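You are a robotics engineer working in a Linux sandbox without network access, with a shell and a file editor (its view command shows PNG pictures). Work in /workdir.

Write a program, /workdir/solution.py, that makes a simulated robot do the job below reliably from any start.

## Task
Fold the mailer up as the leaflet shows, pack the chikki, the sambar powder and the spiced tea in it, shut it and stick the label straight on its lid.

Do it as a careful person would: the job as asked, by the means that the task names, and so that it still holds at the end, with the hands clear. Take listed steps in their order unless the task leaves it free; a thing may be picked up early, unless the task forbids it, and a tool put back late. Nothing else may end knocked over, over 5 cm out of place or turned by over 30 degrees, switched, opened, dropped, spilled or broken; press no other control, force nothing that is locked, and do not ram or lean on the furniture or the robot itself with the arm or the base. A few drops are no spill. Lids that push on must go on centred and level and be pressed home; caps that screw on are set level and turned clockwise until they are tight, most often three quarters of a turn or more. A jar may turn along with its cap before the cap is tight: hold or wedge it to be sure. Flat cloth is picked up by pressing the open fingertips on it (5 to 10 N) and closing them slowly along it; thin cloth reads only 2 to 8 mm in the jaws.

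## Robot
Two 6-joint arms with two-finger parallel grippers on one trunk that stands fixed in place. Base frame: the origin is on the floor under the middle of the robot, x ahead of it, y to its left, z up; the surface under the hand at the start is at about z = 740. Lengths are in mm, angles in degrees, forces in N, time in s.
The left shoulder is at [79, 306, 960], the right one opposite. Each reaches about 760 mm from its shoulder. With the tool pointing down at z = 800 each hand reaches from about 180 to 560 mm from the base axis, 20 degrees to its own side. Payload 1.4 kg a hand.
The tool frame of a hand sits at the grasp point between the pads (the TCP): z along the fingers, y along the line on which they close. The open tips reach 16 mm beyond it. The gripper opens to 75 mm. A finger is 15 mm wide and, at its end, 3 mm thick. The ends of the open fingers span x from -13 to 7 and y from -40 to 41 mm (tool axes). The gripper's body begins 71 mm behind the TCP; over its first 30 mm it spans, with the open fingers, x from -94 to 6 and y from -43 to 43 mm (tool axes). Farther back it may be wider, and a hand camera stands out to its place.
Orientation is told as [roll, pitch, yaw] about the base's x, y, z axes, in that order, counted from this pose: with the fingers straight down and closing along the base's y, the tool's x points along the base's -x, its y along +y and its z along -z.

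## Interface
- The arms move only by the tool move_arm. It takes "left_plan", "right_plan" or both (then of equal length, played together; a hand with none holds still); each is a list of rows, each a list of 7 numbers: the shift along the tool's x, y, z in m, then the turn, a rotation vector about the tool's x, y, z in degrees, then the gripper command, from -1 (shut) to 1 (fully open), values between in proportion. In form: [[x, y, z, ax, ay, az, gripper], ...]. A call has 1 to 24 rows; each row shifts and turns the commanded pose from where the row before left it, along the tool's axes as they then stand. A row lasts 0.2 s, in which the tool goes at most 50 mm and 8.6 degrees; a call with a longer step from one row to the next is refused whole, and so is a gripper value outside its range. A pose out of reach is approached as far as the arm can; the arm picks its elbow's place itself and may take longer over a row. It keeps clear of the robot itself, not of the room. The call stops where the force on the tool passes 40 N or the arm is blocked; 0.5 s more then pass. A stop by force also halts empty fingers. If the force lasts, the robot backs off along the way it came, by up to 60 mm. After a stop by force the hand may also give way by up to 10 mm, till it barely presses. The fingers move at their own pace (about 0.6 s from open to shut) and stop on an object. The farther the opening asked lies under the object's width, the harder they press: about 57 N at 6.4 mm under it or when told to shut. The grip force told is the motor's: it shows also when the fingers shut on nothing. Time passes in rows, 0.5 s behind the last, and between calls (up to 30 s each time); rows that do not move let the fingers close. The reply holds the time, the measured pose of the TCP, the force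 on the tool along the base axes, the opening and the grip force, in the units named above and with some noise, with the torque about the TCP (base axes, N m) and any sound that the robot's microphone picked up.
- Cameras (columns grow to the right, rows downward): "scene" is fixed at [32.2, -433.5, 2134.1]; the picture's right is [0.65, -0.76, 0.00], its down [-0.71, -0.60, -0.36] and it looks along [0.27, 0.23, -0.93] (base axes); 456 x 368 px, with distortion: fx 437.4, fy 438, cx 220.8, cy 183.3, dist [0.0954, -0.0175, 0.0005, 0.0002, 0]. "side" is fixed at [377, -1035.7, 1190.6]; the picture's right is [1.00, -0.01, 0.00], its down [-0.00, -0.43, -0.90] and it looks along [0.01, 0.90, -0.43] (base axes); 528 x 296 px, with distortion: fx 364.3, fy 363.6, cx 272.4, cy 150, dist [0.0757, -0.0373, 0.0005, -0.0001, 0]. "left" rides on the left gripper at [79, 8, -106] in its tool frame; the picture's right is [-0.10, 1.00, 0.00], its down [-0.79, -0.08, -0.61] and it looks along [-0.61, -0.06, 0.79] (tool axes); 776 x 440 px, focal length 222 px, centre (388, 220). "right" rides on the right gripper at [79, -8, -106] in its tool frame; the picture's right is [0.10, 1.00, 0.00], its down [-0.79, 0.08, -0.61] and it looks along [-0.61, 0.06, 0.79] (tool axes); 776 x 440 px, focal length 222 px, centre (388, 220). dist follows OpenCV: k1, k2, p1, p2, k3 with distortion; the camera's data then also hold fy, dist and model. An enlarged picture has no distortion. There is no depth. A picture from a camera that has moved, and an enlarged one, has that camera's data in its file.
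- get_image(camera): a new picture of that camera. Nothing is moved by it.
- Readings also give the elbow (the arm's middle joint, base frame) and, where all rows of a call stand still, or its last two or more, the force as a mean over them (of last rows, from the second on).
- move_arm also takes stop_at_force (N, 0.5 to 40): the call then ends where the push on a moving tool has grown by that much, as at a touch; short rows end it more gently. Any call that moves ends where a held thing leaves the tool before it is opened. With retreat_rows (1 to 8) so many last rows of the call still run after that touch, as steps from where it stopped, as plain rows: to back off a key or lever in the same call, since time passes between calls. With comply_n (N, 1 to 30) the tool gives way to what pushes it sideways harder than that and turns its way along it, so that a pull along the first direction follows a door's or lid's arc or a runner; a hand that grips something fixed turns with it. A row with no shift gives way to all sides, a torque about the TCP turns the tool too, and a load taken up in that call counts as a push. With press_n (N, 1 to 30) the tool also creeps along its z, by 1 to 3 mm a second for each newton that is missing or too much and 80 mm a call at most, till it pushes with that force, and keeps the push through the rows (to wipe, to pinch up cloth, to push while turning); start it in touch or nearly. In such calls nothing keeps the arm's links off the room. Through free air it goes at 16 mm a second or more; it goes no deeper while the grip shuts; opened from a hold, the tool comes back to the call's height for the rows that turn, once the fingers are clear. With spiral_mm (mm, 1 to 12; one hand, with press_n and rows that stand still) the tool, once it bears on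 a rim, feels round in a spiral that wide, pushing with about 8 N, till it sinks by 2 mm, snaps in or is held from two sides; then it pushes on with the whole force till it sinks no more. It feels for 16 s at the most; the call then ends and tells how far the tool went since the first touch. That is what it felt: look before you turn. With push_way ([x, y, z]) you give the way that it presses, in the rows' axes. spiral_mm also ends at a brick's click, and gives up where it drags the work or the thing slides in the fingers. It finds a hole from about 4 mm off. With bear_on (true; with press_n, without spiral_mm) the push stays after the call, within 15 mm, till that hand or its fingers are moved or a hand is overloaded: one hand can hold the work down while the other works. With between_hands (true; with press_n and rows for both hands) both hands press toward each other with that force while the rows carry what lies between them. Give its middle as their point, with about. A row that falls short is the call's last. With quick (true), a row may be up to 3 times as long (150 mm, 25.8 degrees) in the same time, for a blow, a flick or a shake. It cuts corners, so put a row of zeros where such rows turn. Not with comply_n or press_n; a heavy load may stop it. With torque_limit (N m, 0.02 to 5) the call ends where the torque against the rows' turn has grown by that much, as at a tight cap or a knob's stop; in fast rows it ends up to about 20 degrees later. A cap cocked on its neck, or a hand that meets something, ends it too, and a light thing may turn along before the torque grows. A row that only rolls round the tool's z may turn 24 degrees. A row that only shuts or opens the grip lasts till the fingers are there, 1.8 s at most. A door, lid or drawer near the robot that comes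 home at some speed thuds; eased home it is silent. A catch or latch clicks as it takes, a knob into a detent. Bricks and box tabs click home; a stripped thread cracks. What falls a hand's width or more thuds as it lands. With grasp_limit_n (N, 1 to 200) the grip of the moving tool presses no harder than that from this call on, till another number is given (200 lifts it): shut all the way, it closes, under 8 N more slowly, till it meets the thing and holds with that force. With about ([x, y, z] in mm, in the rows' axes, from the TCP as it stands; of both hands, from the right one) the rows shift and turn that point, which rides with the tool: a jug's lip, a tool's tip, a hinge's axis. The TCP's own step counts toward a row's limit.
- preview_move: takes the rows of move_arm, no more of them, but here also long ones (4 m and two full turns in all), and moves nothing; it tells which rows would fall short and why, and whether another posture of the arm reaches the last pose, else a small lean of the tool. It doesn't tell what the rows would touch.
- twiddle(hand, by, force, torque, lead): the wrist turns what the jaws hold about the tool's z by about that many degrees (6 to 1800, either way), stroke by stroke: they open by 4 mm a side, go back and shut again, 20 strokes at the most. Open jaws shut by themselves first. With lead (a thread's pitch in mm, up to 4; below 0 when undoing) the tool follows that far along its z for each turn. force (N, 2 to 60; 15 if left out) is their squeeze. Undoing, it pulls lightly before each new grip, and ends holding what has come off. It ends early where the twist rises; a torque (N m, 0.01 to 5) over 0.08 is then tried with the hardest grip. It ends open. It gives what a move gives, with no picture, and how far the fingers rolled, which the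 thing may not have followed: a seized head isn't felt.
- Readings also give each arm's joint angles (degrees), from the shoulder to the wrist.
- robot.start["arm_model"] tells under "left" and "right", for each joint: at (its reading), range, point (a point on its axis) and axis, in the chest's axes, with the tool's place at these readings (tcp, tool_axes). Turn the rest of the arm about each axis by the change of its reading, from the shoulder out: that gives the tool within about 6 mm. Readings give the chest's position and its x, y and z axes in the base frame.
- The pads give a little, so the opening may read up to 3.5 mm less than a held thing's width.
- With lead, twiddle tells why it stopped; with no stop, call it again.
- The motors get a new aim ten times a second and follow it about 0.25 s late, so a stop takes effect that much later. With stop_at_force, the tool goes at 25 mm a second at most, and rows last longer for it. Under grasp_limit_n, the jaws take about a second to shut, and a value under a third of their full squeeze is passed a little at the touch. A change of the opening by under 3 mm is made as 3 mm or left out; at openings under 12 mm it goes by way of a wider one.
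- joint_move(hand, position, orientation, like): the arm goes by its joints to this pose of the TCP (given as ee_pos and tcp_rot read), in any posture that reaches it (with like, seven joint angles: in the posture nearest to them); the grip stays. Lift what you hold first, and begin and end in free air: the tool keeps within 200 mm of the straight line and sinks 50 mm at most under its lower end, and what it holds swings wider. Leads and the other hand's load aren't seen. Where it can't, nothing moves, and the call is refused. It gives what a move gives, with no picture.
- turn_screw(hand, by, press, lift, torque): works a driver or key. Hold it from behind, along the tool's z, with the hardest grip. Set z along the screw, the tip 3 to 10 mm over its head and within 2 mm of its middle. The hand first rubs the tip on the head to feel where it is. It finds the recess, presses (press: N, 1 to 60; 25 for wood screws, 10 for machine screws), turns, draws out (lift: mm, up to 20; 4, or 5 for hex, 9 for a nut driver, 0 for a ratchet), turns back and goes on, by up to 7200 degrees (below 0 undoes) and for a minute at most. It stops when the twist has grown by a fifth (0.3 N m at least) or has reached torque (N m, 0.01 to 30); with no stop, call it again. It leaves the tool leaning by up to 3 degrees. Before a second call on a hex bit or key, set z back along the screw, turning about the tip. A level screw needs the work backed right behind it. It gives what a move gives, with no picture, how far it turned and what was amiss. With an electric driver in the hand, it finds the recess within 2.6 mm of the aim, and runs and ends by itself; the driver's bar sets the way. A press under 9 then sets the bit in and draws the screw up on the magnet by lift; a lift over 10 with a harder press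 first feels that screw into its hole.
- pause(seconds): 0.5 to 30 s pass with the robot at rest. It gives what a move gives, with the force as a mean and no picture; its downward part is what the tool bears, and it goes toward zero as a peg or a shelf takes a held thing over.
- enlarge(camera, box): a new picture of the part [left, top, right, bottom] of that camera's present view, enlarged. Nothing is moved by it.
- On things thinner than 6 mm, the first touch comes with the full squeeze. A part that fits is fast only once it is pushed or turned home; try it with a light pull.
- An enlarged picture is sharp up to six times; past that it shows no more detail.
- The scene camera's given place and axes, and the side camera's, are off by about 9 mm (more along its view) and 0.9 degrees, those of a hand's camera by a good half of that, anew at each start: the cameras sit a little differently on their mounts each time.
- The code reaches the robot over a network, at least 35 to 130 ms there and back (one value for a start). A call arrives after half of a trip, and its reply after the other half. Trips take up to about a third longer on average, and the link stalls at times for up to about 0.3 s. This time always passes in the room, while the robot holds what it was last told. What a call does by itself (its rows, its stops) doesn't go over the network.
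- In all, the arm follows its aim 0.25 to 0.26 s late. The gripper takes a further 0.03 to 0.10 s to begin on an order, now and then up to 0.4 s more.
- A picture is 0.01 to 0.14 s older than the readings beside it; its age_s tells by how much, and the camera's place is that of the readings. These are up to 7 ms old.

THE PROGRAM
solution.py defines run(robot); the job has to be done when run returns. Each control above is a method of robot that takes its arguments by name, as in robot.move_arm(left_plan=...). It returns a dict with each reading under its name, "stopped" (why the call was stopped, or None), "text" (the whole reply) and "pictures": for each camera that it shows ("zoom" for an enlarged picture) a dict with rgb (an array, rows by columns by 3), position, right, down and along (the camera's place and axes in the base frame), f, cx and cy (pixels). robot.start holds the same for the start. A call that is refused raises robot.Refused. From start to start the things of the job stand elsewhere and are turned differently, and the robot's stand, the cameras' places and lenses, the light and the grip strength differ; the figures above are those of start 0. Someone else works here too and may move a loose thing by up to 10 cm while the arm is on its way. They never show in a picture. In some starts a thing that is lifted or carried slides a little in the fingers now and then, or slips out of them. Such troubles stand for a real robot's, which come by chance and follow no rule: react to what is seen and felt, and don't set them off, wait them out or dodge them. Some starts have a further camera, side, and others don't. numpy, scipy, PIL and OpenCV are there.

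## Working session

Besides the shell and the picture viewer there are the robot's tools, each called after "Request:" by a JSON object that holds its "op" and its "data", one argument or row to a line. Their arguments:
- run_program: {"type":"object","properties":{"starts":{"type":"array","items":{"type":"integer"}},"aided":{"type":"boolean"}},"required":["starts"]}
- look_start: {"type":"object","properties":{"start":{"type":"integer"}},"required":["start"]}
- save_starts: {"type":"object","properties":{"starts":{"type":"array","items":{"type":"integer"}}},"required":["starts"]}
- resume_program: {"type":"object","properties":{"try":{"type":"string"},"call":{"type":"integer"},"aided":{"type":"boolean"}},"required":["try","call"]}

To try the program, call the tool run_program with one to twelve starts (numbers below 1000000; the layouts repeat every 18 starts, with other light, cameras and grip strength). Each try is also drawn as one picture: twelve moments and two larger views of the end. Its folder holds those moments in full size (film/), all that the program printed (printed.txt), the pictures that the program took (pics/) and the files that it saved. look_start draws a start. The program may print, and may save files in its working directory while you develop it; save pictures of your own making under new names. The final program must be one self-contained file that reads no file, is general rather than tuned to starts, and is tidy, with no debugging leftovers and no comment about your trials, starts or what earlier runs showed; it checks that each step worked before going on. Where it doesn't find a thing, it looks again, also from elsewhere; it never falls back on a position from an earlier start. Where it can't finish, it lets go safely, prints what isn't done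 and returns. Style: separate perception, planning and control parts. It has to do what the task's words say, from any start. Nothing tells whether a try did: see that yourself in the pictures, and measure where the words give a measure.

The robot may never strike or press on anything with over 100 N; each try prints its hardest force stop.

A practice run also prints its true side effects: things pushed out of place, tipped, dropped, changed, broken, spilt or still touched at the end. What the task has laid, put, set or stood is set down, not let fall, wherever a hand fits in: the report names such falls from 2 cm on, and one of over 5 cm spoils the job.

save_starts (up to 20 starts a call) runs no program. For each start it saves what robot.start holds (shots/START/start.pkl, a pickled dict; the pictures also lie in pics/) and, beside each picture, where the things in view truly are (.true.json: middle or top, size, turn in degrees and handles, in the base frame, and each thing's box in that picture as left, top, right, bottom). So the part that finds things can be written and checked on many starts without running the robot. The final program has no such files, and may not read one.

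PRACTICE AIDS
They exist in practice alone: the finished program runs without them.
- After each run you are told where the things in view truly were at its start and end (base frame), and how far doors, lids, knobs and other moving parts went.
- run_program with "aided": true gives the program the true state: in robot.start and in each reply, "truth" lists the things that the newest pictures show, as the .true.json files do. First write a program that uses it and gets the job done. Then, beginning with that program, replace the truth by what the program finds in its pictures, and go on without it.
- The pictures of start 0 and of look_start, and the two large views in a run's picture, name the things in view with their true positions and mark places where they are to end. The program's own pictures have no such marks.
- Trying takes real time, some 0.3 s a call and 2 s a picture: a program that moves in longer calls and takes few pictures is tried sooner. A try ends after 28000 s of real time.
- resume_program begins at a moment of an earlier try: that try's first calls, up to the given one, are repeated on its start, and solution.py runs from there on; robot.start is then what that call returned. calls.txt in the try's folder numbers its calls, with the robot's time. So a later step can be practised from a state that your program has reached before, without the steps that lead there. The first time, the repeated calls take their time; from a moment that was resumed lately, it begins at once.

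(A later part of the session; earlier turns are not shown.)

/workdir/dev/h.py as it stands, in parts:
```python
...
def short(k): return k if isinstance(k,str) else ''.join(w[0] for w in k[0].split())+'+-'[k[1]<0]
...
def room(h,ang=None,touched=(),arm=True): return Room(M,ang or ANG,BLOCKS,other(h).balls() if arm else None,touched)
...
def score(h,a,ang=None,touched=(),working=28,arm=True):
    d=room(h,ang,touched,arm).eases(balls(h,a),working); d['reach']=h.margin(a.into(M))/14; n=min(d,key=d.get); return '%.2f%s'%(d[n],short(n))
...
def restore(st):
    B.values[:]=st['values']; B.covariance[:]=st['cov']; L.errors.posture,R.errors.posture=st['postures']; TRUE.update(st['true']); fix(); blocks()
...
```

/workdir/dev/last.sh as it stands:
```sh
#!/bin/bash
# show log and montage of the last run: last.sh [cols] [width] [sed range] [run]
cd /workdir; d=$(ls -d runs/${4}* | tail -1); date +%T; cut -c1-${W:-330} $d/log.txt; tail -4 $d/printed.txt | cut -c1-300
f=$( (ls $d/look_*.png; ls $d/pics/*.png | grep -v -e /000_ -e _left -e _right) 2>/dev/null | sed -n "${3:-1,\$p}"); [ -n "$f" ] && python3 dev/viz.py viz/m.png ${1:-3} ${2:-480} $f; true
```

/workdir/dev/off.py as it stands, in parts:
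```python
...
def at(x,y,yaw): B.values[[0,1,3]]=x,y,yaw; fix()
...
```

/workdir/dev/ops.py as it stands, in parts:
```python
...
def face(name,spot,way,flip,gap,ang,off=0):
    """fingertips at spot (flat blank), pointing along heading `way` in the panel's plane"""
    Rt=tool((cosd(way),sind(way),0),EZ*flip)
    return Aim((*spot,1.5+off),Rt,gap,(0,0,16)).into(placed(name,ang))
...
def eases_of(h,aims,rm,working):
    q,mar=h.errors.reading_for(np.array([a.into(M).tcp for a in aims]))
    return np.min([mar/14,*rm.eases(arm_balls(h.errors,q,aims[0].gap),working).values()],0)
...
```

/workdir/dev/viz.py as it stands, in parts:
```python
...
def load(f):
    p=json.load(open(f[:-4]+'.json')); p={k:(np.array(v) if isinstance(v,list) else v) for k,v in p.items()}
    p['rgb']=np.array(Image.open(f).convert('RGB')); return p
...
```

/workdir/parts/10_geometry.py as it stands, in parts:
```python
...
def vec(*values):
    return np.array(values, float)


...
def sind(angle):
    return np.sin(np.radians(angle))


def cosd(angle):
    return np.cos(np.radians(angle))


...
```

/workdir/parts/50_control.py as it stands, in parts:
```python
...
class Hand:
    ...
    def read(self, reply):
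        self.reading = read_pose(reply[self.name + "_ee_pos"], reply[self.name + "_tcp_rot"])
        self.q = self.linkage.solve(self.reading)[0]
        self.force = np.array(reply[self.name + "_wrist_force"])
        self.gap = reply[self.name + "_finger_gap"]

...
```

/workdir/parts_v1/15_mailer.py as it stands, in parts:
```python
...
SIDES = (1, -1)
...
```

```bash
cd /workdir && cat parts/30_camera.py parts/32_sketch.py parts/34_belief.py
```

```text
# ============================================================================
# Perception: pictures
# ============================================================================

TINT_OVER_TABLE = vec(0.22, 0.19)  # log(R/G) and log(G/B) of the card, less those of the table


def camera_pose(picture):
    axes = np.stack([picture["right"], picture["down"], picture["along"]], 1)
    u, _, vt = np.linalg.svd(axes)
    return pose(picture["position"], u @ vt)


def tint(colours):
    logs = np.log(np.asarray(colours, np.float32) + 4)
    return logs[..., :2] - logs[..., 1:]


class View:
    """One picture; points are given in its camera's frame."""

    def __init__(self, picture):
        self.rgb = cv2.GaussianBlur(picture["rgb"].astype(np.float32), (0, 0), 0.6)
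        self.f, self.centre = picture["f"], vec(picture["cx"], picture["cy"]) - 0.5
        self.size = vec(*self.rgb.shape[1::-1])
        self.robot_depth = np.full(self.rgb.shape[:2], 1e4, np.float32)
        self.card = vec(150, 128, 98)

    def project(self, points):
        return points[..., :2] / np.maximum(points[..., 2:], 1) * self.f + self.centre

    def rays(self, pixels):
        return np.concatenate([(pixels - self.centre) / self.f, np.ones_like(pixels[..., :1])], -1)

    def at(self, pixels, image=None, how=cv2.INTER_LINEAR):
        image = self.rgb if image is None else image
        grid = pixels.reshape(max(len(pixels), 1), -1, 2).astype(np.float32)
        found = cv2.remap(image, grid, None, how, borderMode=cv2.BORDER_REPLICATE) if pixels.size else np.zeros(0)
        return found.reshape(pixels.shape[:-1] + image.shape[2:])

    def hide(self, centres, radii):
        """Marks what these balls of the robot cover."""
        for index in np.argsort(-centres[:, 2]):
            centre, radius = centres[index], radii[index] + 2
            if centre[2] > radius:
                pixel = self.project(centre)
                width = radius * self.f / centre[2]
                axes = int(width * np.linalg.norm(centre) / centre[2] + 2), int(width + 2)
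                if np.abs(pixel).max() < 5000:
                    cv2.ellipse(self.robot_depth, (int(pixel[0]), int(pixel[1])), axes, heading(centre), 0, 360,
                                float(centre[2] - radius), -1)

    def shows(self, points, border=4):
        pixels = self.project(points)
        inside = (pixels > border).all(-1) & (pixels < self.size - 1 - border).all(-1) & (points[..., 2] > 25)
        return inside & (self.at(pixels, self.robot_depth, cv2.INTER_NEAREST) > points[..., 2])

    def cardness(self, colours):
        """From 0 to 1: how much colours look like the card, lit or shaded."""
        off, way = tint(colours) - tint(self.card), unit(TINT_OVER_TABLE)
        along, across = off @ way, off @ vec(-way[1], way[0])
        return (step(along, -0.2, -0.09) * step(along, 0.6, 0.4) * step(np.abs(across), 0.26, 0.13)
                * step(colours.sum(-1) / self.card.sum(), 0.1, 0.25))

    def learn_card(self, colours):
        """Takes the card's colour from samples that are mostly of card."""
        for _ in range(2):
            chosen = colours[self.cardness(colours) > 0.3]
            if len(chosen) > 20:
                bright = chosen.sum(1) >= np.percentile(chosen.sum(1), 40)
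                self.card = np.median(chosen[bright], 0).astype(float)

    def edges(self, pixels, normals, reach, bare, count=4):
        """Offsets and strengths of the places along each normal where card ends; bare: no card lies beyond."""
        offsets = np.arange(-2 * int(reach) - 6, 2 * int(reach) + 7) / 2
        line = pixels[:, None] + normals[:, None] * offsets[:, None]
        beside = (normals[:, ::-1] * (1.4, -1.4))[:, None]
        colours = (self.at(line - beside) + self.at(line) + self.at(line + beside)) / 3
        relative = colours / self.card
        shade, hue = relative.mean(-1), 1.5 * (relative[..., 0] - relative[..., 2])
        fall, change = shade[:, 3:-7] - shade[:, 7:-3], hue[:, 3:-7] - hue[:, 7:-3]
        size = np.hypot(fall, np.maximum(change, 0))
        before, middle, after = size[:, :-2], size[:, 1:-1], size[:, 2:]
        within, beyond = colours[:, 1:-11], colours[:, 11:-1]
        strength = ((middle > before) & (middle >= after)) * self.cardness(within)
        strength *= step(middle / (shade[:, 1:-11] + 0.3), 0.06, 0.22)
        unchanged = self.cardness(beyond) * step(fall[:, 1:-1] / (shade[:, 1:-11] + 0.3), 0.25, 0.05)
        strength *= 1 - unchanged * np.where(bare, 0.85, 0.3)[:, None]
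        place = offsets[6:-6] + 0.25 * (after - before) / np.maximum(2 * middle - before - after, 1e-6).clip(
            np.abs(after - before))
        best = np.argsort(-strength * (1 - 0.5 * np.abs(offsets[6:-6]) / reach), 1)[:, :count]
        return np.take_along_axis(place, best, 1), np.take_along_axis(strength, best, 1)


# ============================================================================
# Perception: the mailer as a camera would see it
# ============================================================================

class Blank:
    """The flat blank as a map of its panels, and points along its cut edges and creases."""

    CORNER, SCALE = vec(-240, -130), 4

    def __init__(self):
        self.map = np.full((430 * self.SCALE, 480 * self.SCALE), -1, np.int8)
        shapes = [(index, panel.outline) for index, panel in enumerate(PANELS.values())]
        for index, outline in shapes + [(-1, slot) for slot in SLOTS]:
            corners = np.round(((outline - self.CORNER) * self.SCALE - 0.5) * 8).astype(np.int32)
            cv2.fillPoly(self.map, [corners], index, shift=3)
        self.parent = np.array([NAMES.index(panel.parent or "base") for panel in PANELS.values()])
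        self.lineage = np.array([[hangs_on(name, other) for other in NAMES] for name in NAMES])
        rows = np.vstack([self.rim(index, outline) for index, outline in shapes + [(0, slot) for slot in SLOTS]])
        self.points, self.out = np.c_[rows[:, :2], np.zeros(len(rows))], np.c_[rows[:, 2:4], np.zeros(len(rows))]
        self.panel, self.crease = rows[:, 4].astype(int), rows[:, 5] > 0
        grid = np.mgrid[-235:240:12, -125:295:12].reshape(2, -1).T
        self.inside = np.c_[grid, np.full(len(grid), CARD / 2)][self.panel_at(grid) >= 0]

    def panel_at(self, points):
        cell = ((points[..., :2] - self.CORNER) * self.SCALE).clip(0, vec(*self.map.shape[::-1]) - 1).astype(int)
        return self.map[cell[..., 1], cell[..., 0]]

    def rim(self, index, outline):
        """Rows of x, y, the way out, the panel, and whether it is the panel's crease."""
        rows = []
        for a, b in zip(outline, np.roll(outline, -1, 0)):
            count = int(np.linalg.norm(b - a) / 5 + 0.4)
            for part in (np.arange(count) + 0.5) / max(count, 1):
                point, out = a + (b - a) * part, unit(b - a)[::-1] * (1, -1)
                if self.panel_at(point - 0.8 * out) != index:
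                    out = -out
                beyond = self.panel_at(point + 0.8 * out)
                if beyond < 0 or beyond == self.parent[index] != index:
                    rows.append((*point, *out, index, beyond >= 0))
        return np.array(rows, float)


BLANK = Blank()


def cast(frames, eye, rays):
    """For rays from an eye: how far along each the nearest panel lies, and which it is (-1: none)."""
    origins = np.einsum("pi,pij->pj", eye - frames[:, :3, 3], frames[:, :3, :3])
    ways = rays @ frames[:, :3, :3]
    face = np.where(origins[:, 2] > CARD / 2, CARD, 0)
    far = (face - origins[:, 2])[:, None] / (ways[..., 2] + 1e-9)
    hit = BLANK.panel_at(origins[:, None] + ways * far[..., None]) == np.arange(len(frames))[:, None]
    far = np.where(hit & (far > 0), far, np.inf)
    return far.min(0), np.where(np.isfinite(far.min(0)), far.argmin(0), -1)


class Sketch:
    """The edges of the mailer that a camera sees, and how they shift in its picture as the mailer changes."""

    def __init__(self, view, camera, angles, among=slice(None)):
        """camera: its pose in the mailer's frame."""
        self.view, frames, eye = view, all_placed(angles), camera[:3, 3]
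        panel, crease = BLANK.panel[among], BLANK.crease[among]
        turn = frames[panel, :3, :3]
        points = np.einsum("nij,nj->ni", turn, BLANK.points[among]) + frames[panel, :3, 3] + turn[..., 2] * CARD / 2
        out = np.einsum("nij,nj->ni", turn, BLANK.out[among])
        outward = units(np.cross(np.cross(turn[..., 2], out), points - eye))
        outward *= np.sign(dot(outward, out))[:, None]
        facing = turn[..., 2] * np.sign(dot(eye - points, turn[..., 2]))[:, None]
        points = points + np.where(crease[:, None], outward, facing) * CARD / 2
        onward = np.einsum("nij,nj->ni", frames[BLANK.parent[panel], :3, :3], BLANK.out[among])
        seen, slope = apply(inverse(camera), points), (outward @ camera[:3, :3])[:, :2]
        gain = view.f / np.maximum(seen[:, 2], 1) / (np.linalg.norm(slope, axis=1) + 1e-6)
        covered = [NAMES.index((ear, s)) for s in SIDES for ear in ("front ear", "back ear")
                   if angles["top", s] + angles["inner", s] > 160]
        keep = np.flatnonzero(view.shows(seen) & (~crease | (dot(onward, outward) < -0.1)) & ~np.isin(panel, covered))
        points, outward, gain = points[keep], outward[keep], gain[keep]
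        aside = outward * (1.5 + 2 / gain)[:, None]
        far, hit = cast(frames, eye, np.vstack([points - aside, points + aside]) - eye)
        (far_in, far_out), (hit_in, hit_out) = far.reshape(2, -1), hit.reshape(2, -1)
        near = 1 - 7 / np.linalg.norm(points - eye, axis=1)
        good = (hit_in >= 0) & ((hit_in == panel[keep]) | (far_in > near)) & (far_out > near)
        good &= ~crease[keep] | (hit_out < 0) | (far_out > 3 - 2 * near)
        keep, points, outward, gain = keep[good], points[good], outward[good], gain[good]
        self.panel, self.bare, self.gain = panel[keep], hit_out[good] < 0, gain
        self.pixels, self.normals = view.project(seen[keep]), units(slope[keep])
        creases = np.array([apply(frame, each.crease) for frame, each in zip(frames, PANELS.values())])
        axes = np.array([frame[:3, :3] @ each.axis for frame, each in zip(frames, PANELS.values())])
        moment = np.cross(points, outward)
        bends = (moment @ axes.T - outward @ np.cross(axes, creases).T) * BLANK.lineage[self.panel]
        self.slopes = np.c_[outward, np.radians(moment), np.radians(bends)] * gain[:, None]

    def edges(self, reach):
        return self.view.edges(self.pixels, self.normals, reach, self.bare)

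    def matches(self, width=1.5):
        """From 0 to 1: how well each edge point meets an edge in the picture."""
        offsets, strengths = self.edges(2 * width + 1)
        return (strengths * np.exp(-0.5 * (offsets / width) ** 2)).max(1, initial=0)


# ============================================================================
# Perception: what is known of the mailer and of the robot's own errors
# ============================================================================

class Belief:
    """A Kalman filter over the mailer's place, its crease angles and the errors of each camera's pose."""

    PLACE, FOLDS = slice(0, 4), slice(4, 4 + len(NAMES))

    def __init__(self, eyes):
        """eyes: for each camera an object with the values of its errors and their SPREAD."""
        spreads = [np.r_[100, 100, 6, 50, np.full(len(NAMES), 0.3)]] + [eye.SPREAD for eye in eyes]
        ends = np.cumsum([len(spread) for spread in spreads])
        self.values, self.covariance = np.zeros(ends[-1]), np.diag(np.concatenate(spreads) ** 2)
        self.values[2] = 740
        self.part = {eye: np.arange(first, last) for eye, first, last in zip(eyes, ends, ends[1:])}
        for eye, part in self.part.items():
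            eye.values = self.values[part[0]:part[-1] + 1]

    @property
    def frame(self):
        return pose(self.values[:3], rot(EZ * self.values[3]))

    @property
    def angles(self):
        return dict(zip(NAMES, self.values[self.FOLDS].tolist()))

    def index(self, name):
        return self.FOLDS.start + NAMES.index(name)

    def spread(self, name):
        return np.sqrt(self.covariance[self.index(name), self.index(name)])

    def assume(self, index, value, spread):
        self.values[index] = value
        self.covariance[index], self.covariance[:, index] = 0, 0
        self.covariance[index, index] = np.square(spread)

    def expect(self, name, angle, spread):
        self.assume(self.index(name), angle, spread)

    def loosen(self, shift=0.0, turn=0.0, folds=0.0):
        """Allows for what may have moved unseen."""
        added = np.r_[shift, shift, 0, turn, np.broadcast_to(folds, len(NAMES))] ** 2
        self.covariance[np.diag_indices(len(added))] += added

    def new_posture(self, errors, q):
        local, kept = self.part[errors][errors.LOCAL], 0.97 * errors.likeness(q)
        self.values[local] *= kept
        self.covariance[local] *= kept
        self.covariance[:, local] *= kept
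        self.covariance[local, local] += (1 - kept ** 2) * errors.SPREAD[errors.LOCAL] ** 2
        errors.posture = q

    def slopes(self, measure, indices):
        """How a function of the belief changes with each of these values."""
        start = measure()
        result = np.zeros((len(start), len(self.values)))
        for index in indices:
            self.values[index] += 0.01
            result[:, index] = (measure() - start) / 0.01
            self.values[index] -= 0.01
        return result

    def observe(self, measure, seen, noise, indices):
        """Takes in that a function of the belief was seen to have this value."""
        prior, information = self.values.copy(), np.diag(np.broadcast_to(noise, len(seen)) ** -2.0)
        for _ in range(3):
            slopes = self.slopes(measure, indices)
            across = self.covariance @ slopes.T
            surprise = seen - measure() + slopes @ (self.values - prior)
            self.values[:] = prior + across @ np.linalg.solve(slopes @ across + np.linalg.inv(information), surprise)
        self.settle(slopes, information)

    def settle(self, slopes, information):
        """Narrows the covariance by what a measurement told."""
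        across = self.covariance @ slopes.T
        self.covariance -= across @ np.linalg.solve(np.eye(len(slopes)) + information @ slopes @ across,
                                                    information @ across.T)
        self.covariance = (self.covariance + self.covariance.T) / 2


class Fit:
    """Bends the belief till its sketch of the mailer lies on the edges in one picture."""

    NOISE = 2.0  # pixels; well above the scatter, since neighbouring points err alike

    def __init__(self, belief, view, eye, camera):
        """camera: a function that gives the camera's pose in the base frame as now believed."""
        self.belief, self.view, self.camera = belief, view, camera
        self.prior = belief.values.copy()
        start = inverse(camera()) @ belief.frame
        rigid = belief.slopes(lambda: difference(start, inverse(camera()) @ belief.frame),
                              np.r_[0:4, belief.part[eye]])
        self.slopes = np.vstack([rigid, np.eye(len(self.prior))[belief.FOLDS]])
        self.across = belief.covariance @ self.slopes.T
        self.information = np.zeros((len(self.slopes),) * 2)

    def sketch(self, angles=None, among=slice(None)):
        return Sketch(self.view, inverse(self.belief.frame) @ self.camera(), angles or self.belief.angles, among)

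    def learn_card(self):
        frames = all_placed(self.belief.angles)[BLANK.panel_at(BLANK.inside)]
        points = np.einsum("nij,nj->ni", frames[:, :3, :3], BLANK.inside) + frames[:, :3, 3]
        seen = apply(inverse(self.camera()) @ self.belief.frame, points)
        self.view.learn_card(self.view.at(self.view.project(seen[self.view.shows(seen)])))

    def refine(self, width=1.0, rounds=8):
        """Draws each edge point to the edges near it, the likelier the harder, while the search narrows."""
        values, spread = self.belief.values, self.slopes @ self.across
        search, same = spread * width ** 2, np.eye(len(spread))
        for _ in range(rounds):
            sketch = self.sketch()
            if len(sketch.pixels) < 10:
                return
            slopes, start = sketch.slopes, self.slopes @ (values - self.prior)
            variance = np.minimum(dot(slopes @ search, slopes), 25 ** 2) + 0.6
            offsets, strengths = sketch.edges(min(2.5 * np.sqrt(variance.max()) + 2, 60))
            change = start
            for _ in range(3):
                misses = offsets - (slopes @ (change - start))[:, None]
                chances = strengths * np.exp(-0.5 * misses ** 2 / variance[:, None])
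                total = chances.sum(1) + 1e-9
                targets = dot(chances, offsets) / total + slopes @ start
                weights = total / (total + 0.15) * np.minimum(total, 1) ** 0.3 / (self.NOISE ** 2 + 2 * variance)
                self.information = slopes.T @ (slopes * weights[:, None])
                pull = np.linalg.solve(same + self.information @ spread, slopes.T @ (weights * targets))
                change = spread @ pull
            values[:] = self.prior + self.across @ pull
            search = 0.35 * search + 0.65 * width * np.linalg.solve(same + spread @ self.information, spread)

    def locate(self, yaws, reach):
        """Moves the believed mailer to where its outline best covers the card-coloured part of the table."""
        belief, cell = self.belief, 6
        frame, camera = belief.frame, self.camera()
        count = int(reach / cell) + 60
        ground = np.mgrid[-count:count + 1, -count:count + 1].transpose(1, 2, 0) * cell + frame[:2, 3]
        seen = apply(inverse(camera), np.dstack([ground, np.full(ground.shape[:2], frame[2, 3])]))
        evidence = (self.view.cardness(self.view.at(self.view.project(seen))) - 0.5) * self.view.shows(seen)
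        frames, found = all_placed(belief.angles), []
        for yaw in yaws:
            shadow = np.zeros((121, 121), np.uint8)
            for place, panel in zip(frames, PANELS.values()):
                corners = apply(pose(frame[:3, 3], rot(EZ * yaw)) @ place, np.insert(panel.outline, 2, CARD, 1))
                rays = corners - camera[:3, 3]
                cast_on = camera[:3, 3] + rays * (frame[2, 3] - camera[2, 3]) / np.minimum(rays[:, 2:], -20)
                cv2.fillPoly(shadow, [np.int32((cast_on - frame[:3, 3])[:, 1::-1] / cell + 60.5)], 1)
            pattern = 2 * np.float32(shadow) - cv2.dilate(shadow, np.ones((11, 11)))
            _, score, _, where = cv2.minMaxLoc(cv2.matchTemplate(np.float32(evidence), pattern, cv2.TM_CCORR))
            found.append((score, *ground[where[1] + 60, where[0] + 60], yaw))
        return max(found)[1:]

    def scan(self, name, candidates):
        """The crease angle among these at which most of the edges that it moves are met."""
        among = BLANK.lineage[BLANK.panel, NAMES.index(name)]
        scores = [(self.sketch({**self.belief.angles, name: angle}, among).matches(2.5) - 0.4).sum()
                  for angle in candidates]
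        return candidates[int(np.argmax(scores))], max(scores)

    def quality(self):
        """The share of the edge points in view that meet an edge, and their number."""
        matches = self.sketch().matches()
        return matches.sum() / (len(matches) + 5), len(matches)

    def accept(self):
        self.belief.settle(self.slopes, self.information)

    def reject(self):
        self.belief.values[:] = self.prior
```

```bash
cd /workdir && cat parts/40_room.py parts/50_control.py; cat dev/e2.py dev/off.py dev/t6.py
```

```text
# ============================================================================
# Planning: free room and routes through it
# ============================================================================

def outline_maps():
    """For each panel, how far each point of the flat blank's plane lies outside it."""
    coarse = BLANK.map[2::4, 2::4]
    return np.array([cv2.distanceTransform(np.pad(np.uint8(coarse != index), 60, constant_values=1), cv2.DIST_L2, 5)
                     for index in range(len(NAMES))])


OUTLINE_MAPS = outline_maps()


class Block:
    """An upright box that stands on the table."""

    def __init__(self, frame, size):
        """frame: at the middle of its foot."""
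        self.frame, self.size = frame, np.array(size, float)

    def distance(self, points):
        local = apply(inverse(self.frame), points) - EZ * self.size[2] / 2
        beyond = np.abs(local) - self.size / 2
        return np.linalg.norm(np.maximum(beyond, 0), axis=-1) + np.minimum(beyond.max(-1), 0)


ROBOT_BODY = [Block(pose((0, 0, 0)), (290, 800, 870)), Block(pose((0, 0, 0)), (90, 90, 2000))]


class Room:
    """What an arm must keep clear of."""

    def __init__(self, frame, angles, blocks=(), other_arm=None, touched=()):
        self.table, self.blocks, self.other_arm = frame[2, 3], list(blocks), other_arm
        self.frames, self.touched = frame @ all_placed(angles), touched

    def distances(self, points):
        """For each obstacle, how far the points lie from it."""
        found = {"table": points[..., 2] - self.table}
        for name, frame, outside in zip(NAMES, self.frames, OUTLINE_MAPS):
            flat = apply(inverse(frame), points)
            cell = (flat[..., :2] - BLANK.CORNER + 60).clip(0, vec(*outside.shape[::-1]) - 1).astype(int)
            found[name] = np.hypot(outside[cell[..., 1], cell[..., 0]], flat[..., 2] - CARD / 2) - CARD / 2
        found["robot"] = np.minimum(*(block.distance(points) for block in ROBOT_BODY)) - 10
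        found["robot"][..., -4:] = 1000
        for index, block in enumerate(self.blocks):
            found["thing", index] = block.distance(points)
        if self.other_arm is not None:
            found["other arm"] = arm_distance(points, self.other_arm) - 5
        return found

    def gap(self, balls):
        return min((distance - RADII).min() for name, distance in self.distances(balls).items()
                   if name not in self.touched)

    def eases(self, balls, working):
        """For each obstacle, the room left as a share of what is wanted, which grows away from the fingertips.

        So many mm of the fingers' ends may meet what is to be touched.
        """
        back = np.r_[16 - HAND_BALLS[:, 2], np.full(len(RADII) - len(HAND_BALLS), 200)]
        wanted = 6 + np.minimum(0.2 * back, 16)
        return {name: ((distance - RADII + 3) / wanted)[..., back > (working if name in self.touched else 0)].min(-1)
                for name, distance in self.distances(balls).items()}


def make_stances(tilts):
    """Rotations of the tool, spread evenly over these tilts from straight down."""
    return np.array([rot(vec(cosd(way), sind(way), 0) * tilt) @ rot(EZ * roll) @ FINGERS_DOWN for tilt in tilts
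                     for way in np.linspace(0, 360, 1 + int(27 * sind(tilt)), endpoint=False)
                     for roll in range(0, 360, 15)])


STANCES = make_stances((0, 12, 24, 36, 48, 60))


def rate_stances(errors, aim, rotations, room, working):
    """The postures for an aim with each of these rotations, and their ease: 1 is ample, under 0.25 may brush."""
    q, margin = errors.reading_for(pose(aim.place - rotations @ aim.on, rotations))
    ease, near = margin / 14, margin > 2
    if near.any():
        ease[near] = np.min([ease[near], *room.eases(arm_balls(errors, q[near], aim.gap), working).values()], 0)
    return q, ease - 5 * ~near


def choose_stances(errors, steps):
    """For steps of (aim, rotations, room, working): the aims turned so that the arm has most room and turns least."""
    layers, total, last = [], None, None
    for aim, rotations, room, working in steps:
        q, ease = rate_stances(errors, aim, rotations, room, working)
        index = np.arange(len(q))
        cost = 30 * np.maximum(1 - ease, 0) ** 2 + 0.5 * (1 + rotations[index, 2, 2]) + 0.3 * (q[:, 5] / 100) ** 2
        kept = np.argsort(cost)[:400]
        index, q, ease, cost, before = index[kept], q[kept], ease[kept], cost[kept], None
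        if total is not None:
            turns = (((q[:, None] - last) / 30) ** 2).sum(-1)
            ways = total + turns + turns ** 2
            before, cost = ways.argmin(1), cost + ways.min(1)
        total, last = cost, q
        layers.append((aim, rotations[index], ease, before))
    aims, least, best = [], np.inf, total.argmin()
    for aim, rotations, ease, before in layers[::-1]:
        aims.insert(0, aim.but(rotation=rotations[best]))
        least, best = min(least, ease[best]), before is not None and before[best]
    return aims, least


def joint_way(postures, step):
    """The way through some postures, without the first, cut into steps."""
    way = []
    for a, b in zip(postures, postures[1:]):
        count = 1 + int((np.abs(b - a) * (1.5, 1.5, 1.5, 1, 1, 0.7)).max() / step)
        way += [a + (b - a) * (i + 1) / count for i in range(count)]
    return way


def route(room, errors, start, goal, gap, wanted=22):
    """Postures that lead from one to another with room to spare, or with the most that was found; and that room."""
    def tightest(postures, floor):
        least = wanted
        way = joint_way(postures, 3.5)
        for index in np.argsort((np.arange(len(way)) * 0.618) % 1):
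            balls = arm_balls(errors, way[index], gap)
            allowed = min(max(np.linalg.norm(balls - end, axis=1).mean(), 0) * 0.25 + spare
                          for end, spare in zip(ends, spares))
            least = min(least, room.gap(balls) + max(wanted - allowed, 0))
            if least <= floor:
                break
        return least

    def raised(q, back, up):
        tcp = errors.true_tcp(q)
        posture, margin = errors.reading_for(shifted(tcp, EZ * up - tcp[:3, 2] * back))
        return posture if margin > 0 else q

    ends = [arm_balls(errors, q, gap) for q in (start, goal)]
    spares = [room.gap(end) - 1 for end in ends]
    chance, limits = np.random.default_rng(0), errors.linkage.LIMITS
    ways = [[]] + [[raised(start, a, b), raised(goal, a, b)] for a, b in
                   ((40, 0), (0, 40), (50, 50), (100, 0), (0, 110), (80, 110), (0, 200))]
    for _ in range(150):
        first, last = (raised(q, chance.uniform(0, 110), chance.uniform(0, 120)) for q in (start, goal))
        middle = (first + last) / 2 + chance.normal(size=6) * (20, 15, 15, 25, 25, 25)
        ways.append([first, middle.clip(limits[:, 0] + 5, limits[:, 1] - 5), last])
    best, most = [], -np.inf
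    for way in ways:
        least = tightest([start] + way + [goal], most)
        if least > most:
            best, most = way, least
        if most >= wanted - 3:
            break
    return best + [goal], most

# ============================================================================
# Control
# ============================================================================

class Aim:
    """Where a point of the hand is to be, how the tool is turned, how far it is open and how it pushes there."""

    def __init__(self, place, rotation, gap=0.0, on=(0, 0, 16), push=(0, 0, 0)):
        self.on, self.gap, self.push = np.array(on, float), float(gap), np.array(push, float)
        self.place, self.rotation = np.array(place, float), rotation

    @property
    def tcp(self):
        return pose(self.place - self.rotation @ self.on, self.rotation)

    def but(self, **changes):
        return Aim(**{**vars(self), **changes})

    def moved(self, shift):
        return self.but(place=self.place + shift)

    def into(self, frame):
        """This aim, given in a frame, in the frame's parent."""
        turn = frame[:3, :3]
        return self.but(place=apply(frame, self.place), rotation=turn @ self.rotation, push=turn @ self.push)

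    def toward(self, goal, part):
        start = apply(self.tcp, goal.on)
        return Aim(start + (goal.place - start) * part,
                   self.rotation @ rot(turn_of(self.rotation.T @ goal.rotation) * part),
                   self.gap + (goal.gap - self.gap) * part, goal.on, self.push + (goal.push - self.push) * part)


def spaced(start, aims, step, turn):
    """The way through some aims, cut into rows of at most this step and turn."""
    rows = []
    for goal in aims:
        change = difference(start.tcp, goal.tcp)
        count = max(np.linalg.norm(change[:3]) / step, np.linalg.norm(change[3:]) / turn,
                    np.linalg.norm(goal.push - start.push) / 2.5, abs(goal.gap - start.gap) / max(step, 8), 0.1)
        count = int(np.ceil(count))
        rows += [start.toward(goal, (i + 1) / count) for i in range(count)]
        start = goal
    return rows


class Hand:
    """One arm: what it reads, what it was told, and where its fingers truly are."""

    FRICTION = vec(0.15, 0.4, 0.35, 0.2, 0.22, 0.15)  # how far each joint trails its command
    STIFFNESS = vec(80, 80, 80, 11, 11, 11) * 1000 * np.pi / 180  # N mm a degree

    def __init__(self, name, start):
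        self.name, self.sign = name, 1 if name == "left" else -1
        self.linkage = Linkage(start["arm_model"][name], np.array(start["chest position"]))
        self.read(start)
        self.errors = Errors(self.linkage, inverse(self.reading) @ camera_pose(start["pictures"][name]))
        self.restart(self.gap)

    def read(self, reply):
        self.reading = read_pose(reply[self.name + "_ee_pos"], reply[self.name + "_tcp_rot"])
        self.q = self.linkage.solve(self.reading)[0]
        self.force = np.array(reply[self.name + "_wrist_force"])
        self.gap = reply[self.name + "_finger_gap"]

    def restart(self, gap):
        """Takes the measured pose as the commanded one."""
        tcp = self.tcp
        self.aim = Aim(tcp[:3, 3], tcp[:3, :3], gap, (0, 0, 0))
        self.command, self.aim_q, self.lead, self.behind = self.reading, self.q, np.zeros(6), False

    def rebase(self):
        """Puts the aim where the standing command truly leads, after the errors have been estimated anew."""
        tcp = self.errors.true_tcp(self.aim_q)
        self.aim = self.aim.but(place=apply(tcp, self.aim.on), rotation=tcp[:3, :3])

    @property
    def tcp(self):
        return self.errors.true_tcp(self.q)

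    def camera(self):
        return self.tcp @ self.errors.true_mount()

    def balls(self):
        return arm_balls(self.errors, self.q, self.gap)

    def margin(self, aim):
        return self.errors.reading_for(aim.tcp)[1]

    def row(self, aim):
        """The row that reaches an aim: each joint leads by its friction and by its share of the push."""
        q, _ = self.errors.reading_for(aim.tcp)
        self.lead = np.clip(self.lead + 3 * (q - self.aim_q), -self.FRICTION, self.FRICTION)
        _, points, axes = self.linkage.chain(q)
        strain = np.cross(axes, aim.place - points) @ aim.push / self.STIFFNESS
        limits = self.linkage.LIMITS
        command = self.linkage.forward(np.clip(q + self.lead + strain, limits[:, 0] + 0.7, limits[:, 1] - 0.7))
        step = difference(self.command, command)
        excess = max(np.linalg.norm(step[:3]) / 49, np.linalg.norm(step[3:]) / 8.4, 1)
        step, self.behind = step / excess, excess > 1
        self.command, self.aim, self.aim_q = self.command @ nudge(step), aim, q
        return [*(step[:3] / 1000).tolist(), *step[3:].tolist(), float(np.clip(aim.gap / 37.5 - 1, -1, 1))]


class Motion:
    """Moves the hands along ways given as aims in the base frame."""

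    def __init__(self, robot):
        self.robot = robot
        self.left, self.right = Hand("left", robot.start), Hand("right", robot.start)
        self.hands = (self.left, self.right)

    def take(self, reply):
        for hand in self.hands:
            hand.read(reply)
        self.reply = reply
        return reply

    def play(self, ways, **options):
        """Plays rows for one hand or both; tells why it stopped, if it did."""
        length = max(len(way) for way in ways.values())
        for first in range(0, length, 24):
            plans = {}
            for hand, way in ways.items():
                rows = (way + [way[-1]] * length)[first:min(length, first + 24)]
                plans[hand.name + "_plan"] = [hand.row(aim) for aim in rows]
            reply = self.take(self.robot.move_arm(**plans, **options))
            if reply["stopped"] or "now the measured one" in reply["text"]:
                for hand in self.hands if reply["stopped"] else ways:
                    hand.restart(hand.aim.gap)
                return reply["stopped"] or "a pose was out of reach"
        if any(hand.behind for hand in ways):
            return self.play({hand: [hand.aim] * 3 for hand in ways}, **options)
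        return None

    def go(self, hand, aims, step=35, turn=6, **options):
        return self.play({hand: spaced(hand.aim, aims, step, turn)}, **options)

    def travel(self, hand, postures, aim):
        """Goes through these postures by the joints, so that the wrist never meets its stops, and ends at an aim."""
        frames = [hand.errors.true_tcp(q) for q in joint_way([hand.aim_q] + postures, 10)[:-1]]
        gaps = np.interp(np.linspace(0, 1, len(frames)), (0.3, 0.7), (hand.aim.gap, aim.gap))
        way = [Aim(frame[:3, 3], frame[:3, :3], gap, (0, 0, 0)) for frame, gap in zip(frames, gaps)]
        return self.go(hand, way + [aim], 45, 8)

    def resync(self, hand):
        """Makes the commanded pose known exactly; the hand must be in free air."""
        self.take(self.robot.joint_move(hand=hand.name, position=hand.command[:3, 3].tolist(),
                                        orientation=[float(a) for a in told_angles(hand.command)]))


def main(robot):
    begin(robot)
    bend(R,'flap',[(x,272) for x in (0,30,55)],range(-140,-89,10),110,3,(-36,-28,-20,-5)); done()
    wings_in(); pic('side'); done()
import glob,os,sys,time,json
os.chdir('/workdir/viz')
for f in sorted(glob.glob('/workdir/parts/*.py'))+['/workdir/dev/h.py']: exec(open(f).read())
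from PIL import Image
START=pickle.load(open('/workdir/shots/10/start.pkl','rb')); setup(START)
def at(x,y,yaw): B.values[[0,1,3]]=x,y,yaw; fix()
def mg(h,a): return round(h.margin(a.into(M)))
def qq(h,a): return h.errors.reading_for(a.into(M).tcp)[0].round()
def loadpic(f):
    p=json.load(open(f[:-4]+'.json')); p['rgb']=np.array(Image.open(f).convert('RGB')); return p
def sheet(ims,cols=2,w=900):
    ims=[cv2.resize(i,(w,w*440//776),interpolation=cv2.INTER_AREA) for i in ims]; ims+=[ims[0]*0]*(-len(ims)%cols)
    Image.fromarray(np.vstack([np.hstack(ims[i:i+cols]) for i in range(0,len(ims),cols)])).save('/workdir/viz/m.png')
exec(open('/workdir/dev/off.py').read()); exec(open('/workdir/dev/ops.py').read())
LOGF=sys.stdout
n,st,_=pickle.load(open('/workdir/runs/057_start10/state_323.pkl','rb')); restore(st); BLOCKS[:]=[]
for h in (R,L):
 s=-h.sign; nm=('wing',s)
 for lid in (-29,-10):
  for spot in ((122,197),(120,175)):
    print(h.name[0],lid,spot,*['%d:%d/%d'%(psi,*[mg(h,face(nm,vec(s*spot[0],spot[1])-o*vec(cosd(-90-s*psi),sind(-90-s*psi)),-90-s*psi,s,3,{**ANG,'lid':lid})) for o in (0,35)]) for psi in range(20,100,10)])
 print(qq(h,face(nm,vec(s*122,197),-90-s*70,s,3,ANG)),qq(h,face(nm,vec(s*122,197),-90-s*50,s,3,ANG)))
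```

```bash
cd /workdir && W=220 dev/last.sh 3 480; ls runs/062_start10 runs/062_start10/film; ls viz | head -50
```

```text
12:41:40
bend flap r ((0, 272), -140, 1, -36, -36) 1.56reach 1.60flap 1.60flap 1.42reach 1.60flap 1.60flap 1.35w+ 1.03w+ 2.01fe+
#374 look bend r q0.61/92/0 d [-1.5 -0.1 -0.3] E[352.9  -0.6 737.7 -90.8] front=90 back=90 lid=5 flap=-18 w+=55 w-=58 T[350, 1, 741] y-90.0 t0 w+=58 w-=58 front=90 flap=-20 lid=3 back=91
#381  r aim [ -1.4  97.1 165. ] is [  0.2  98.4 169.6] F [ 2.5 -0.7  3.8] o16 g2.1/58  T[351, 2, 742] y-90.0 t1 w+=58 w-=58 front=90 flap=110 lid=-32 back=86
#384 look bent r q0.75/247/0 d [-0.6 -2.3  0.7] E[353.9  -0.9 737.7 -90.3] front=88 back=90 lid=-8 flap=47 w+=58 w-=58 T[351, 2, 741] y-90.0 t0 w+=58 w-=58 front=90 flap=46 lid=-7 back=89
== #384  E[353.9  -0.9 737.7 -90.3] front=88 back=90 lid=-8 flap=47 w+=58 w-=58
wings in l 1.33 t60>180 c-90
wings in r 1.33 t60>0 c-90
#388 look wing l q0.63/239/0 d [-1.1  1.7 -0.2] E[353.3  -1.5 737.9 -90. ] front=88 back=90 lid=-8 flap=47 w+=58 w-=59 T[352, 1, 742] y-89.0 t0 w+=58 w-=58 flap=47 lid=-7 back=89
#392 pressed l e [ 2.8 -0.4  5.2] F [-1.6  1.6 -0.5] r e [-3.9 -0.2  4. ] F [-0.7 -2.4  0.3] T[310, -3, 741] y-89.0 t0 w+=60 w-=59 flap=50
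#393 15 l e [ 2.5 -2.6 -0.5] F [-1.6  1.4  0.2] r e [-2.9 -3.5  1.8] F [ 1.2  2.9 -2. ] T[290, -4, 741] y-89.0 t0 w+=60 w-=59 flap=50 lid=2
#394 35 l e [ 1.1  0.2 -1.1] F [0.1 0.7 1.4] r e [-1.1 -0.5 -1.5] F [1.3 1.6 1.1] T[274, -4, 741] y-89.0 t0 w+=60 w-=59
#395 53 l e [-1.1 -0.5 -2.4] F [ 1.1 -1.6  0.6] r e [-0.6 -1.4  0. ] F [0.  0.6 0.8] T[266, -4, 741] y-92.0 t0 w+=60 w-=60
#399 look wings in r q0.14/232/0 d [0. 0. 0.] E[353.3  -4.4 737.5 -89.8] front=87 back=89 lid=47 flap=47 w+=88 w-=88 T[266, -4, 741] y-92.0 t0 w+=60 w-=60
HALT lost
runs/062_start10:
calls.txt
data.pkl
film
film.png
log.txt
look_374.png
look_384.png
look_388.png
look_390.png
look_399.png
pics
printed.txt
solution.py
state_384.pkl

runs/062_start10/film:
00_635s.png
01_635s.png
02_635s.png
03_672s.png
04_672s.png
05_672s.png
06_672s.png
07_672s.png
08_672s.png
09_695s.png
10_695s.png
11_695s.png
cal_006.pkl
leaf.png
log.txt
m.png
maps.png
ortho.npy
ortho.png
scenes0.png
scenes1.png
```

View /workdir/viz/m.png

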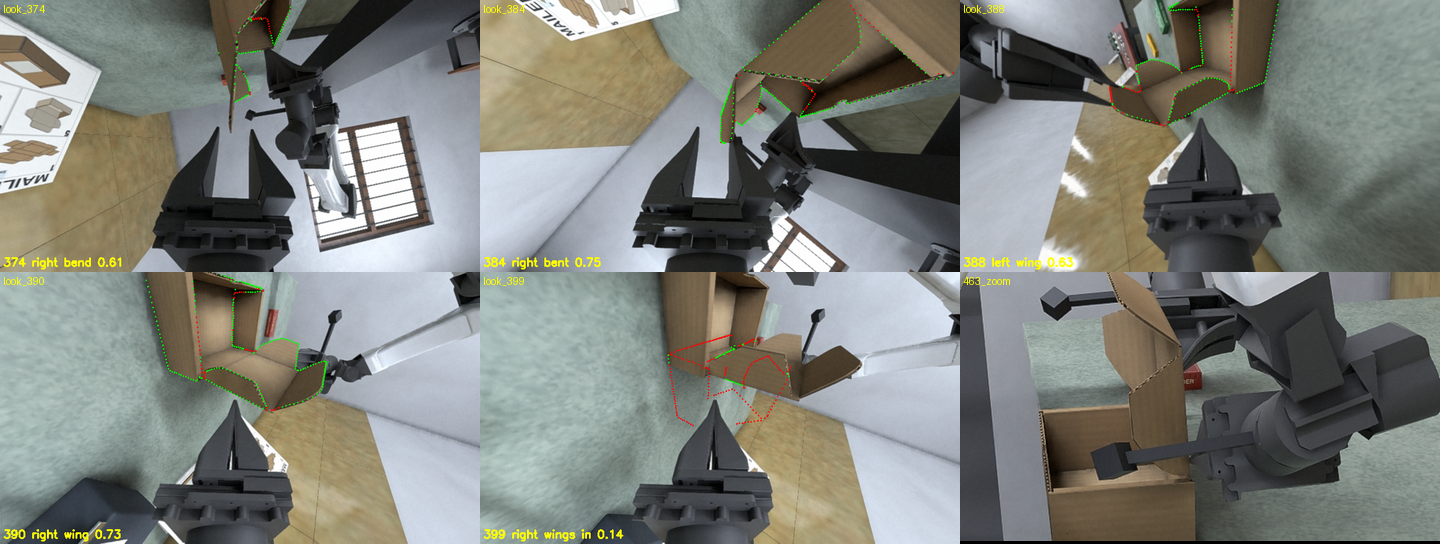

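```bash
cd /workdir && cat > dev/t7.py <<'E'
exec(open('/workdir/dev/off.py').read()); exec(open('/workdir/dev/ops.py').read())
LOGF=sys.stdout
n,st,_=pickle.load(open('/workdir/runs/057_start10/state_323.pkl','rb')); restore(st); BLOCKS[:]=[]
print({short(k):round(v) for k,v in ANG.items()}); print({k:(v.get('mass'),v['size']) for k,v in TRUE.items() if 'size' in v and 'mailer ' not in k})
def grip(name,k,ang,gap=3,out=0):
    spot,way,flip=k; return face(name,vec(*spot)-out*vec(cosd(way),sind(way)),way,flip,gap,{**ANG,**ang})
def best(h,name,keys,path):
    least=np.full(len(keys),1.5); 
    for ang,gap,out in path:
        live=np.flatnonzero(least>0)
        if not len(live): return 'none'
        least[live]=np.minimum(least[live],eases_of(h,[grip(name,keys[j],ang,gap,out) for j in live],room(h,{**ANG,**ang},[name],False),100))
    j=least.argmax(); return '%.2f %s'%(least[j],keys[j]) if least[j]>0 else 'none'
if __name__=='__main__':
  for x,y,yaw in [(x,y,yaw) for x in (300,350,400) for y in (0,100) for yaw in (-120,-90,-60)]:
    at(x,y,yaw); o=[]
    for h in (L,R):
        s=-h.sign; keys=[((s*xx,272),-90-s*p,f) for xx in (0,40,62) for p in range(0,91,10) for f in SIDES]
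        for l0 in (-22,0):
            path=[({'lid':l0,'flap':-10},30,35)]+[({'lid':l,'flap':f},3,0) for l,f in ((l0,-10),(-22,20),(-30,50),(-35,80),(-40,110),(-45,135))]
            o.append(best(h,'flap',keys,path))
    print(x,y,yaw,'|'.join(o))
E
time python3 dev/t7.py
```

```text
{'base': 1, 'front': 90, 'back': 92, 'lid': -29, 'flap': -20, 'fe+': 90, 'be+': 90, 'w+': -1, 'o+': 91, 't+': 81, 'i+': 98, 'fe-': 90, 'be-': 90, 'w-': 13, 'o-': 90, 't-': 81, 'i-': 98}
{'mailer': (None, [196.0, 118.0, 3.0]), 'chikki': (None, [90.0, 42.0, 18.0]), 'sambar powder': (None, [85.0, 48.0, 22.0]), 'spiced tea': (None, [70.0, 48.0, 22.0]), 'label': (None, [60.0, 90.0, 0.0]), 'label feeder': (None, [120.0, 118.0, 75.0])}
300 0 -120 none|none|none|none
300 0 -90 none|none|none|none
300 0 -60 none|none|none|none
300 100 -120 none|none|none|none
300 100 -90 none|none|none|none
300 100 -60 none|none|none|0.38 ((0, 272), -160, 1)
350 0 -120 none|none|none|0.02 ((0, 272), -110, 1)
350 0 -90 none|none|none|none
350 0 -60 none|0.19 ((0, 272), -70, -1)|none|none
350 100 -120 none|none|0.46 ((0, 272), -130, 1)|0.83 ((0, 272), -120, 1)
350 100 -90 none|none|0.12 ((0, 272), -160, 1)|0.21 ((0, 272), -130, 1)
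350 100 -60 none|none|none|none
400 0 -120 none|none|none|0.10 ((0, 272), -120, 1)
400 0 -90 0.00 ((-62, 272), 0, -1)|0.08 ((0, 272), -20, -1)|0.14 ((40, 272), -170, 1)|0.14 ((40, 272), -170, 1)
400 0 -60 none|0.24 ((0, 272), -60, -1)|none|none
400 100 -120 none|none|0.50 ((0, 272), -140, 1)|0.82 ((0, 272), -130, 1)
400 100 -90 none|none|0.29 ((62, 272), -170, 1)|0.45 ((0, 272), -140, 1)
400 100 -60 none|none|none|none
real	0m2.911s
user	0m2.830s
sys	0m0.088s
```

```bash
cd /workdir && cat > dev/t8.py <<'E'
__name__='x'; exec(open('/workdir/dev/t7.py').read())
for x,y,yaw in [(x,y,-90) for x in (330,370,410) for y in (0,90)]:
    at(x,y,yaw)
    for fl,end in ((-20,48),(35,48),(50,48),(60,48),(50,42)):
      o=[]
      for h in (L,R):
        s=-h.sign; nm=('wing',s); keys=[((s*xx,yy),-90-s*p,f) for xx,yy in ((128,200),(132,198),(118,204)) for p in range(-10,41,5) for f in SIDES]
        path=[({'lid':l,nm:w,'flap':fl},g,o_) for l,w,g,o_ in ((10,0,3,0),(10,50,3,0),(10,97,3,0),(30,97,3,0),(end,93,3,0),(end-3,90,14,0),(end-3,90,14,30))]
        o.append(best(h,nm,keys,path))
        o.append(best(h,nm,keys,path+[({'lid':-22,nm:0,'flap':-10},g,o_) for g,o_ in ((30,0),(30,35))])[:4])
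      print(x,y,yaw,fl,end,'|'.join(o))
E
time python3 dev/t8.py
```

```text
{'base': 1, 'front': 90, 'back': 92, 'lid': -29, 'flap': -20, 'fe+': 90, 'be+': 90, 'w+': -1, 'o+': 91, 't+': 81, 'i+': 98, 'fe-': 90, 'be-': 90, 'w-': 13, 'o-': 90, 't-': 81, 'i-': 98}
{'mailer': (None, [196.0, 118.0, 3.0]), 'chikki': (None, [90.0, 42.0, 18.0]), 'sambar powder': (None, [85.0, 48.0, 22.0]), 'spiced tea': (None, [70.0, 48.0, 22.0]), 'label': (None, [60.0, 90.0, 0.0]), 'label feeder': (None, [120.0, 118.0, 75.0])}
330 0 -90 -20 48 none|none|none|none
330 0 -90 35 48 none|none|none|none
330 0 -90 50 48 none|none|none|none
330 0 -90 60 48 none|none|none|none
330 0 -90 50 42 none|none|none|none
330 90 -90 -20 48 none|none|none|none
330 90 -90 35 48 none|none|none|none
330 90 -90 50 48 none|none|none|none
330 90 -90 60 48 none|none|none|none
330 90 -90 50 42 none|none|none|none
370 0 -90 -20 48 none|none|none|none
370 0 -90 35 48 none|none|none|none
370 0 -90 50 48 none|none|none|none
370 0 -90 60 48 none|none|none|none
370 0 -90 50 42 none|none|none|none
370 90 -90 -20 48 none|none|none|none
370 90 -90 35 48 none|none|none|none
370 90 -90 50 48 none|none|none|none
370 90 -90 60 48 none|none|none|none
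370 90 -90 50 42 none|none|none|none
410 0 -90 -20 48 0.32 ((-118, 204), -60, -1)|none|0.32 ((118, 204), -120, 1)|none
410 0 -90 35 48 none|none|none|none
410 0 -90 50 48 none|none|none|none
410 0 -90 60 48 none|none|none|none
410 0 -90 50 42 none|none|none|none
410 90 -90 -20 48 0.17 ((-132, 198), -65, -1)|none|0.32 ((118, 204), -120, 1)|none
410 90 -90 35 48 none|none|none|none
410 90 -90 50 48 none|none|none|none
410 90 -90 60 48 none|none|none|none
410 90 -90 50 42 none|none|none|none
real	0m7.746s
user	0m7.642s
sys	0m0.108s
```

```bash
cd /workdir && cat > dev/t8.py <<'E'
__name__='x'; exec(open('/workdir/dev/t7.py').read())
h=R; s=1; nm=('wing',1)
for x in (330,400,460):
  at(x,0,-90)
  for p in (0,15,30):
   for f in SIDES:
    k=((128,200),-90-p,f)
    print(x,p,f,*[score(h,grip(nm,k,a,g,o),{**ANG,**a},[nm],100,False) for l,w,g,o in ((-22,0,30,35),(10,0,3,0),(10,50,3,0),(10,97,3,0),(30,97,3,0),(45,93,3,0),(42,90,14,30)) for a in [{'lid':l,nm:w,'flap':40}]], qq(h,grip(nm,k,{'lid':10,nm:0})),qq(h,grip(nm,k,{'lid':45,nm:93})))
E
time python3 dev/t8.py | tail -18
```

```text
330 0 1 -2.10reach -0.42flap -0.40flap -0.41flap -0.41flap -1.31robot -0.38flap [ 38.  18. 104.  50.  -5. -54.] [ 56.   3. 144.   3. -35.  48.]
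330 0 -1 -0.99reach 0.35reach -4.06reach -0.55reach -0.02flap -0.23robot -0.10robot [ 25.   8. 116.  46.  -3. 113.] [  70.   15.  150.   -6.  -41. -116.]
330 15 1 -0.81reach 0.28flap 0.01flap -0.47flap -0.73robot -1.41robot -2.53robot [ 31.   9. 114.  40.   9. -60.] [ 64.   7. 152. -17. -51.  48.]
330 15 -1 -0.22reach 0.92reach -3.86reach -0.17reach 0.39reach -1.62robot -1.44robot [ 16.   6. 123.  36.  13. 105.] [  75.   29.  153.  -27.  -56. -117.]
330 30 1 -0.10reach 1.11flap 0.27flap -0.23flap -0.94robot -1.01robot -2.38robot [ 23.   5. 122.  32.  25. -66.] [ 71.  22. 159. -51. -66.  38.]
330 30 -1 0.37reach 1.42reach -3.67reach 0.07reach -0.94robot -3.42robot -3.04robot [  8.   8. 128.  28.  30.  98.] [  76.   49.  153.  -63.  -70. -131.]
400 0 1 -2.25reach -0.42flap -0.40flap -0.41flap -0.41flap -0.45flap -0.38flap [ 32.  30.  87.  54.  -4. -60.] [ 45.  12. 135.  -3. -29.  37.]
400 0 -1 -2.10reach 0.67reach -3.54reach -1.18reach -0.79reach -1.08reach -1.03reach [ 20.  21.  99.  49.  -2. 109.] [  55.   20.  146.  -16.  -35. -133.]
400 15 1 -1.79reach 0.28flap 0.01flap -0.47flap -0.48flap -0.45flap -0.34flap [ 26.  22.  97.  44.  10. -66.] [ 51.  15. 146. -29. -42.  33.]
400 15 -1 -1.90reach 1.14reach -3.33reach -0.95reach -0.76reach -1.47reach -1.25reach [ 13.  20. 106.  40.  14. 102.] [  59.   34.  151.  -46.  -48. -139.]
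400 30 1 -1.67reach 1.11flap 0.27flap -0.23flap -0.23flap -0.18flap 0.21flap [ 19.  19. 104.  37.  26. -71.] [ 56.  29. 154. -67. -53.  22.]
400 30 -1 -1.04reach 1.55reach -3.19reach -0.90reach -1.12reach -2.58reach -2.33robot [  7.  22. 110.  34.  30.  96.] [  61.   56.  149.  -86.  -57. -154.]
460 0 1 -4.15reach -0.42flap -0.40flap -0.41flap -0.41flap -0.45flap -0.38flap [ 28.  42.  67.  61.  -4. -64.] [ 38.  20. 125.  -4. -25.  30.]
460 0 -1 -3.32reach 0.86reach -3.23reach -1.58reach -1.34reach -1.75reach -1.77reach [ 17.  33.  81.  55.  -2. 106.] [  46.   25.  138.  -19.  -29. -142.]
460 15 1 -3.50reach 0.28flap 0.01flap -0.47flap -0.48flap -0.45flap -0.34flap [ 22.  35.  78.  51.  11. -69.] [ 43.  21. 137. -32. -35.  26.]
460 15 -1 -2.53reach 1.27reach -3.03reach -1.43reach -1.42reach -2.20reach -2.11reach [ 11.  32.  88.  47.  14. 100.] [  49.   37.  143.  -50.  -40. -149.]
460 30 1 -2.78reach 1.11flap 0.27flap -0.23flap -0.23flap -0.18flap 0.21flap [ 16.  31.  86.  44.  27. -73.] [ 47.  33. 145. -67. -45.  16.]
460 30 -1 -1.73reach 1.62reach -2.93reach -1.48reach -1.86reach -3.12reach -2.97reach [ 6. 34. 92. 41. 30. 95.] [  50.   57.  141.  -86.  -48. -162.]
real	0m0.746s
user	0m0.775s
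sys	0m0.068s
```

```bash
cd /workdir && python3 - <<'E'
import json,glob,numpy as np
f=sorted(glob.glob('shots/10/pics/*scene*.true.json'))[0]
for t in json.load(open(f)):
    if not t['name'].startswith('mailer '): print(t)
for s in range(18):
    T={}
    for f in glob.glob('shots/%d/pics/*.true.json'%s):
        for t in json.load(open(f)): T[t['name']]=t
    o=[]
    for n in ('chikki','sambar powder','spiced tea','label'):
        t=T.get(n)
        if t:
            c=t.get('centre') or t.get('top'); sg=1 if c[1]>0 else -1; d=np.array(c[:2])-(60,300*sg)
            o.append('%s(%d,%d,%d r%d)'%(n[:2],c[0],c[1],t['yaw'],np.linalg.norm(d)))
    print(s,*o)
E
tail -30 runs/057_start10/printed.txt | cut -c1-400
```

```text
Traceback (most recent call last):
  File "<stdin>", line 4, in <module>
TypeError: string indices must be integers, not 'str'
```

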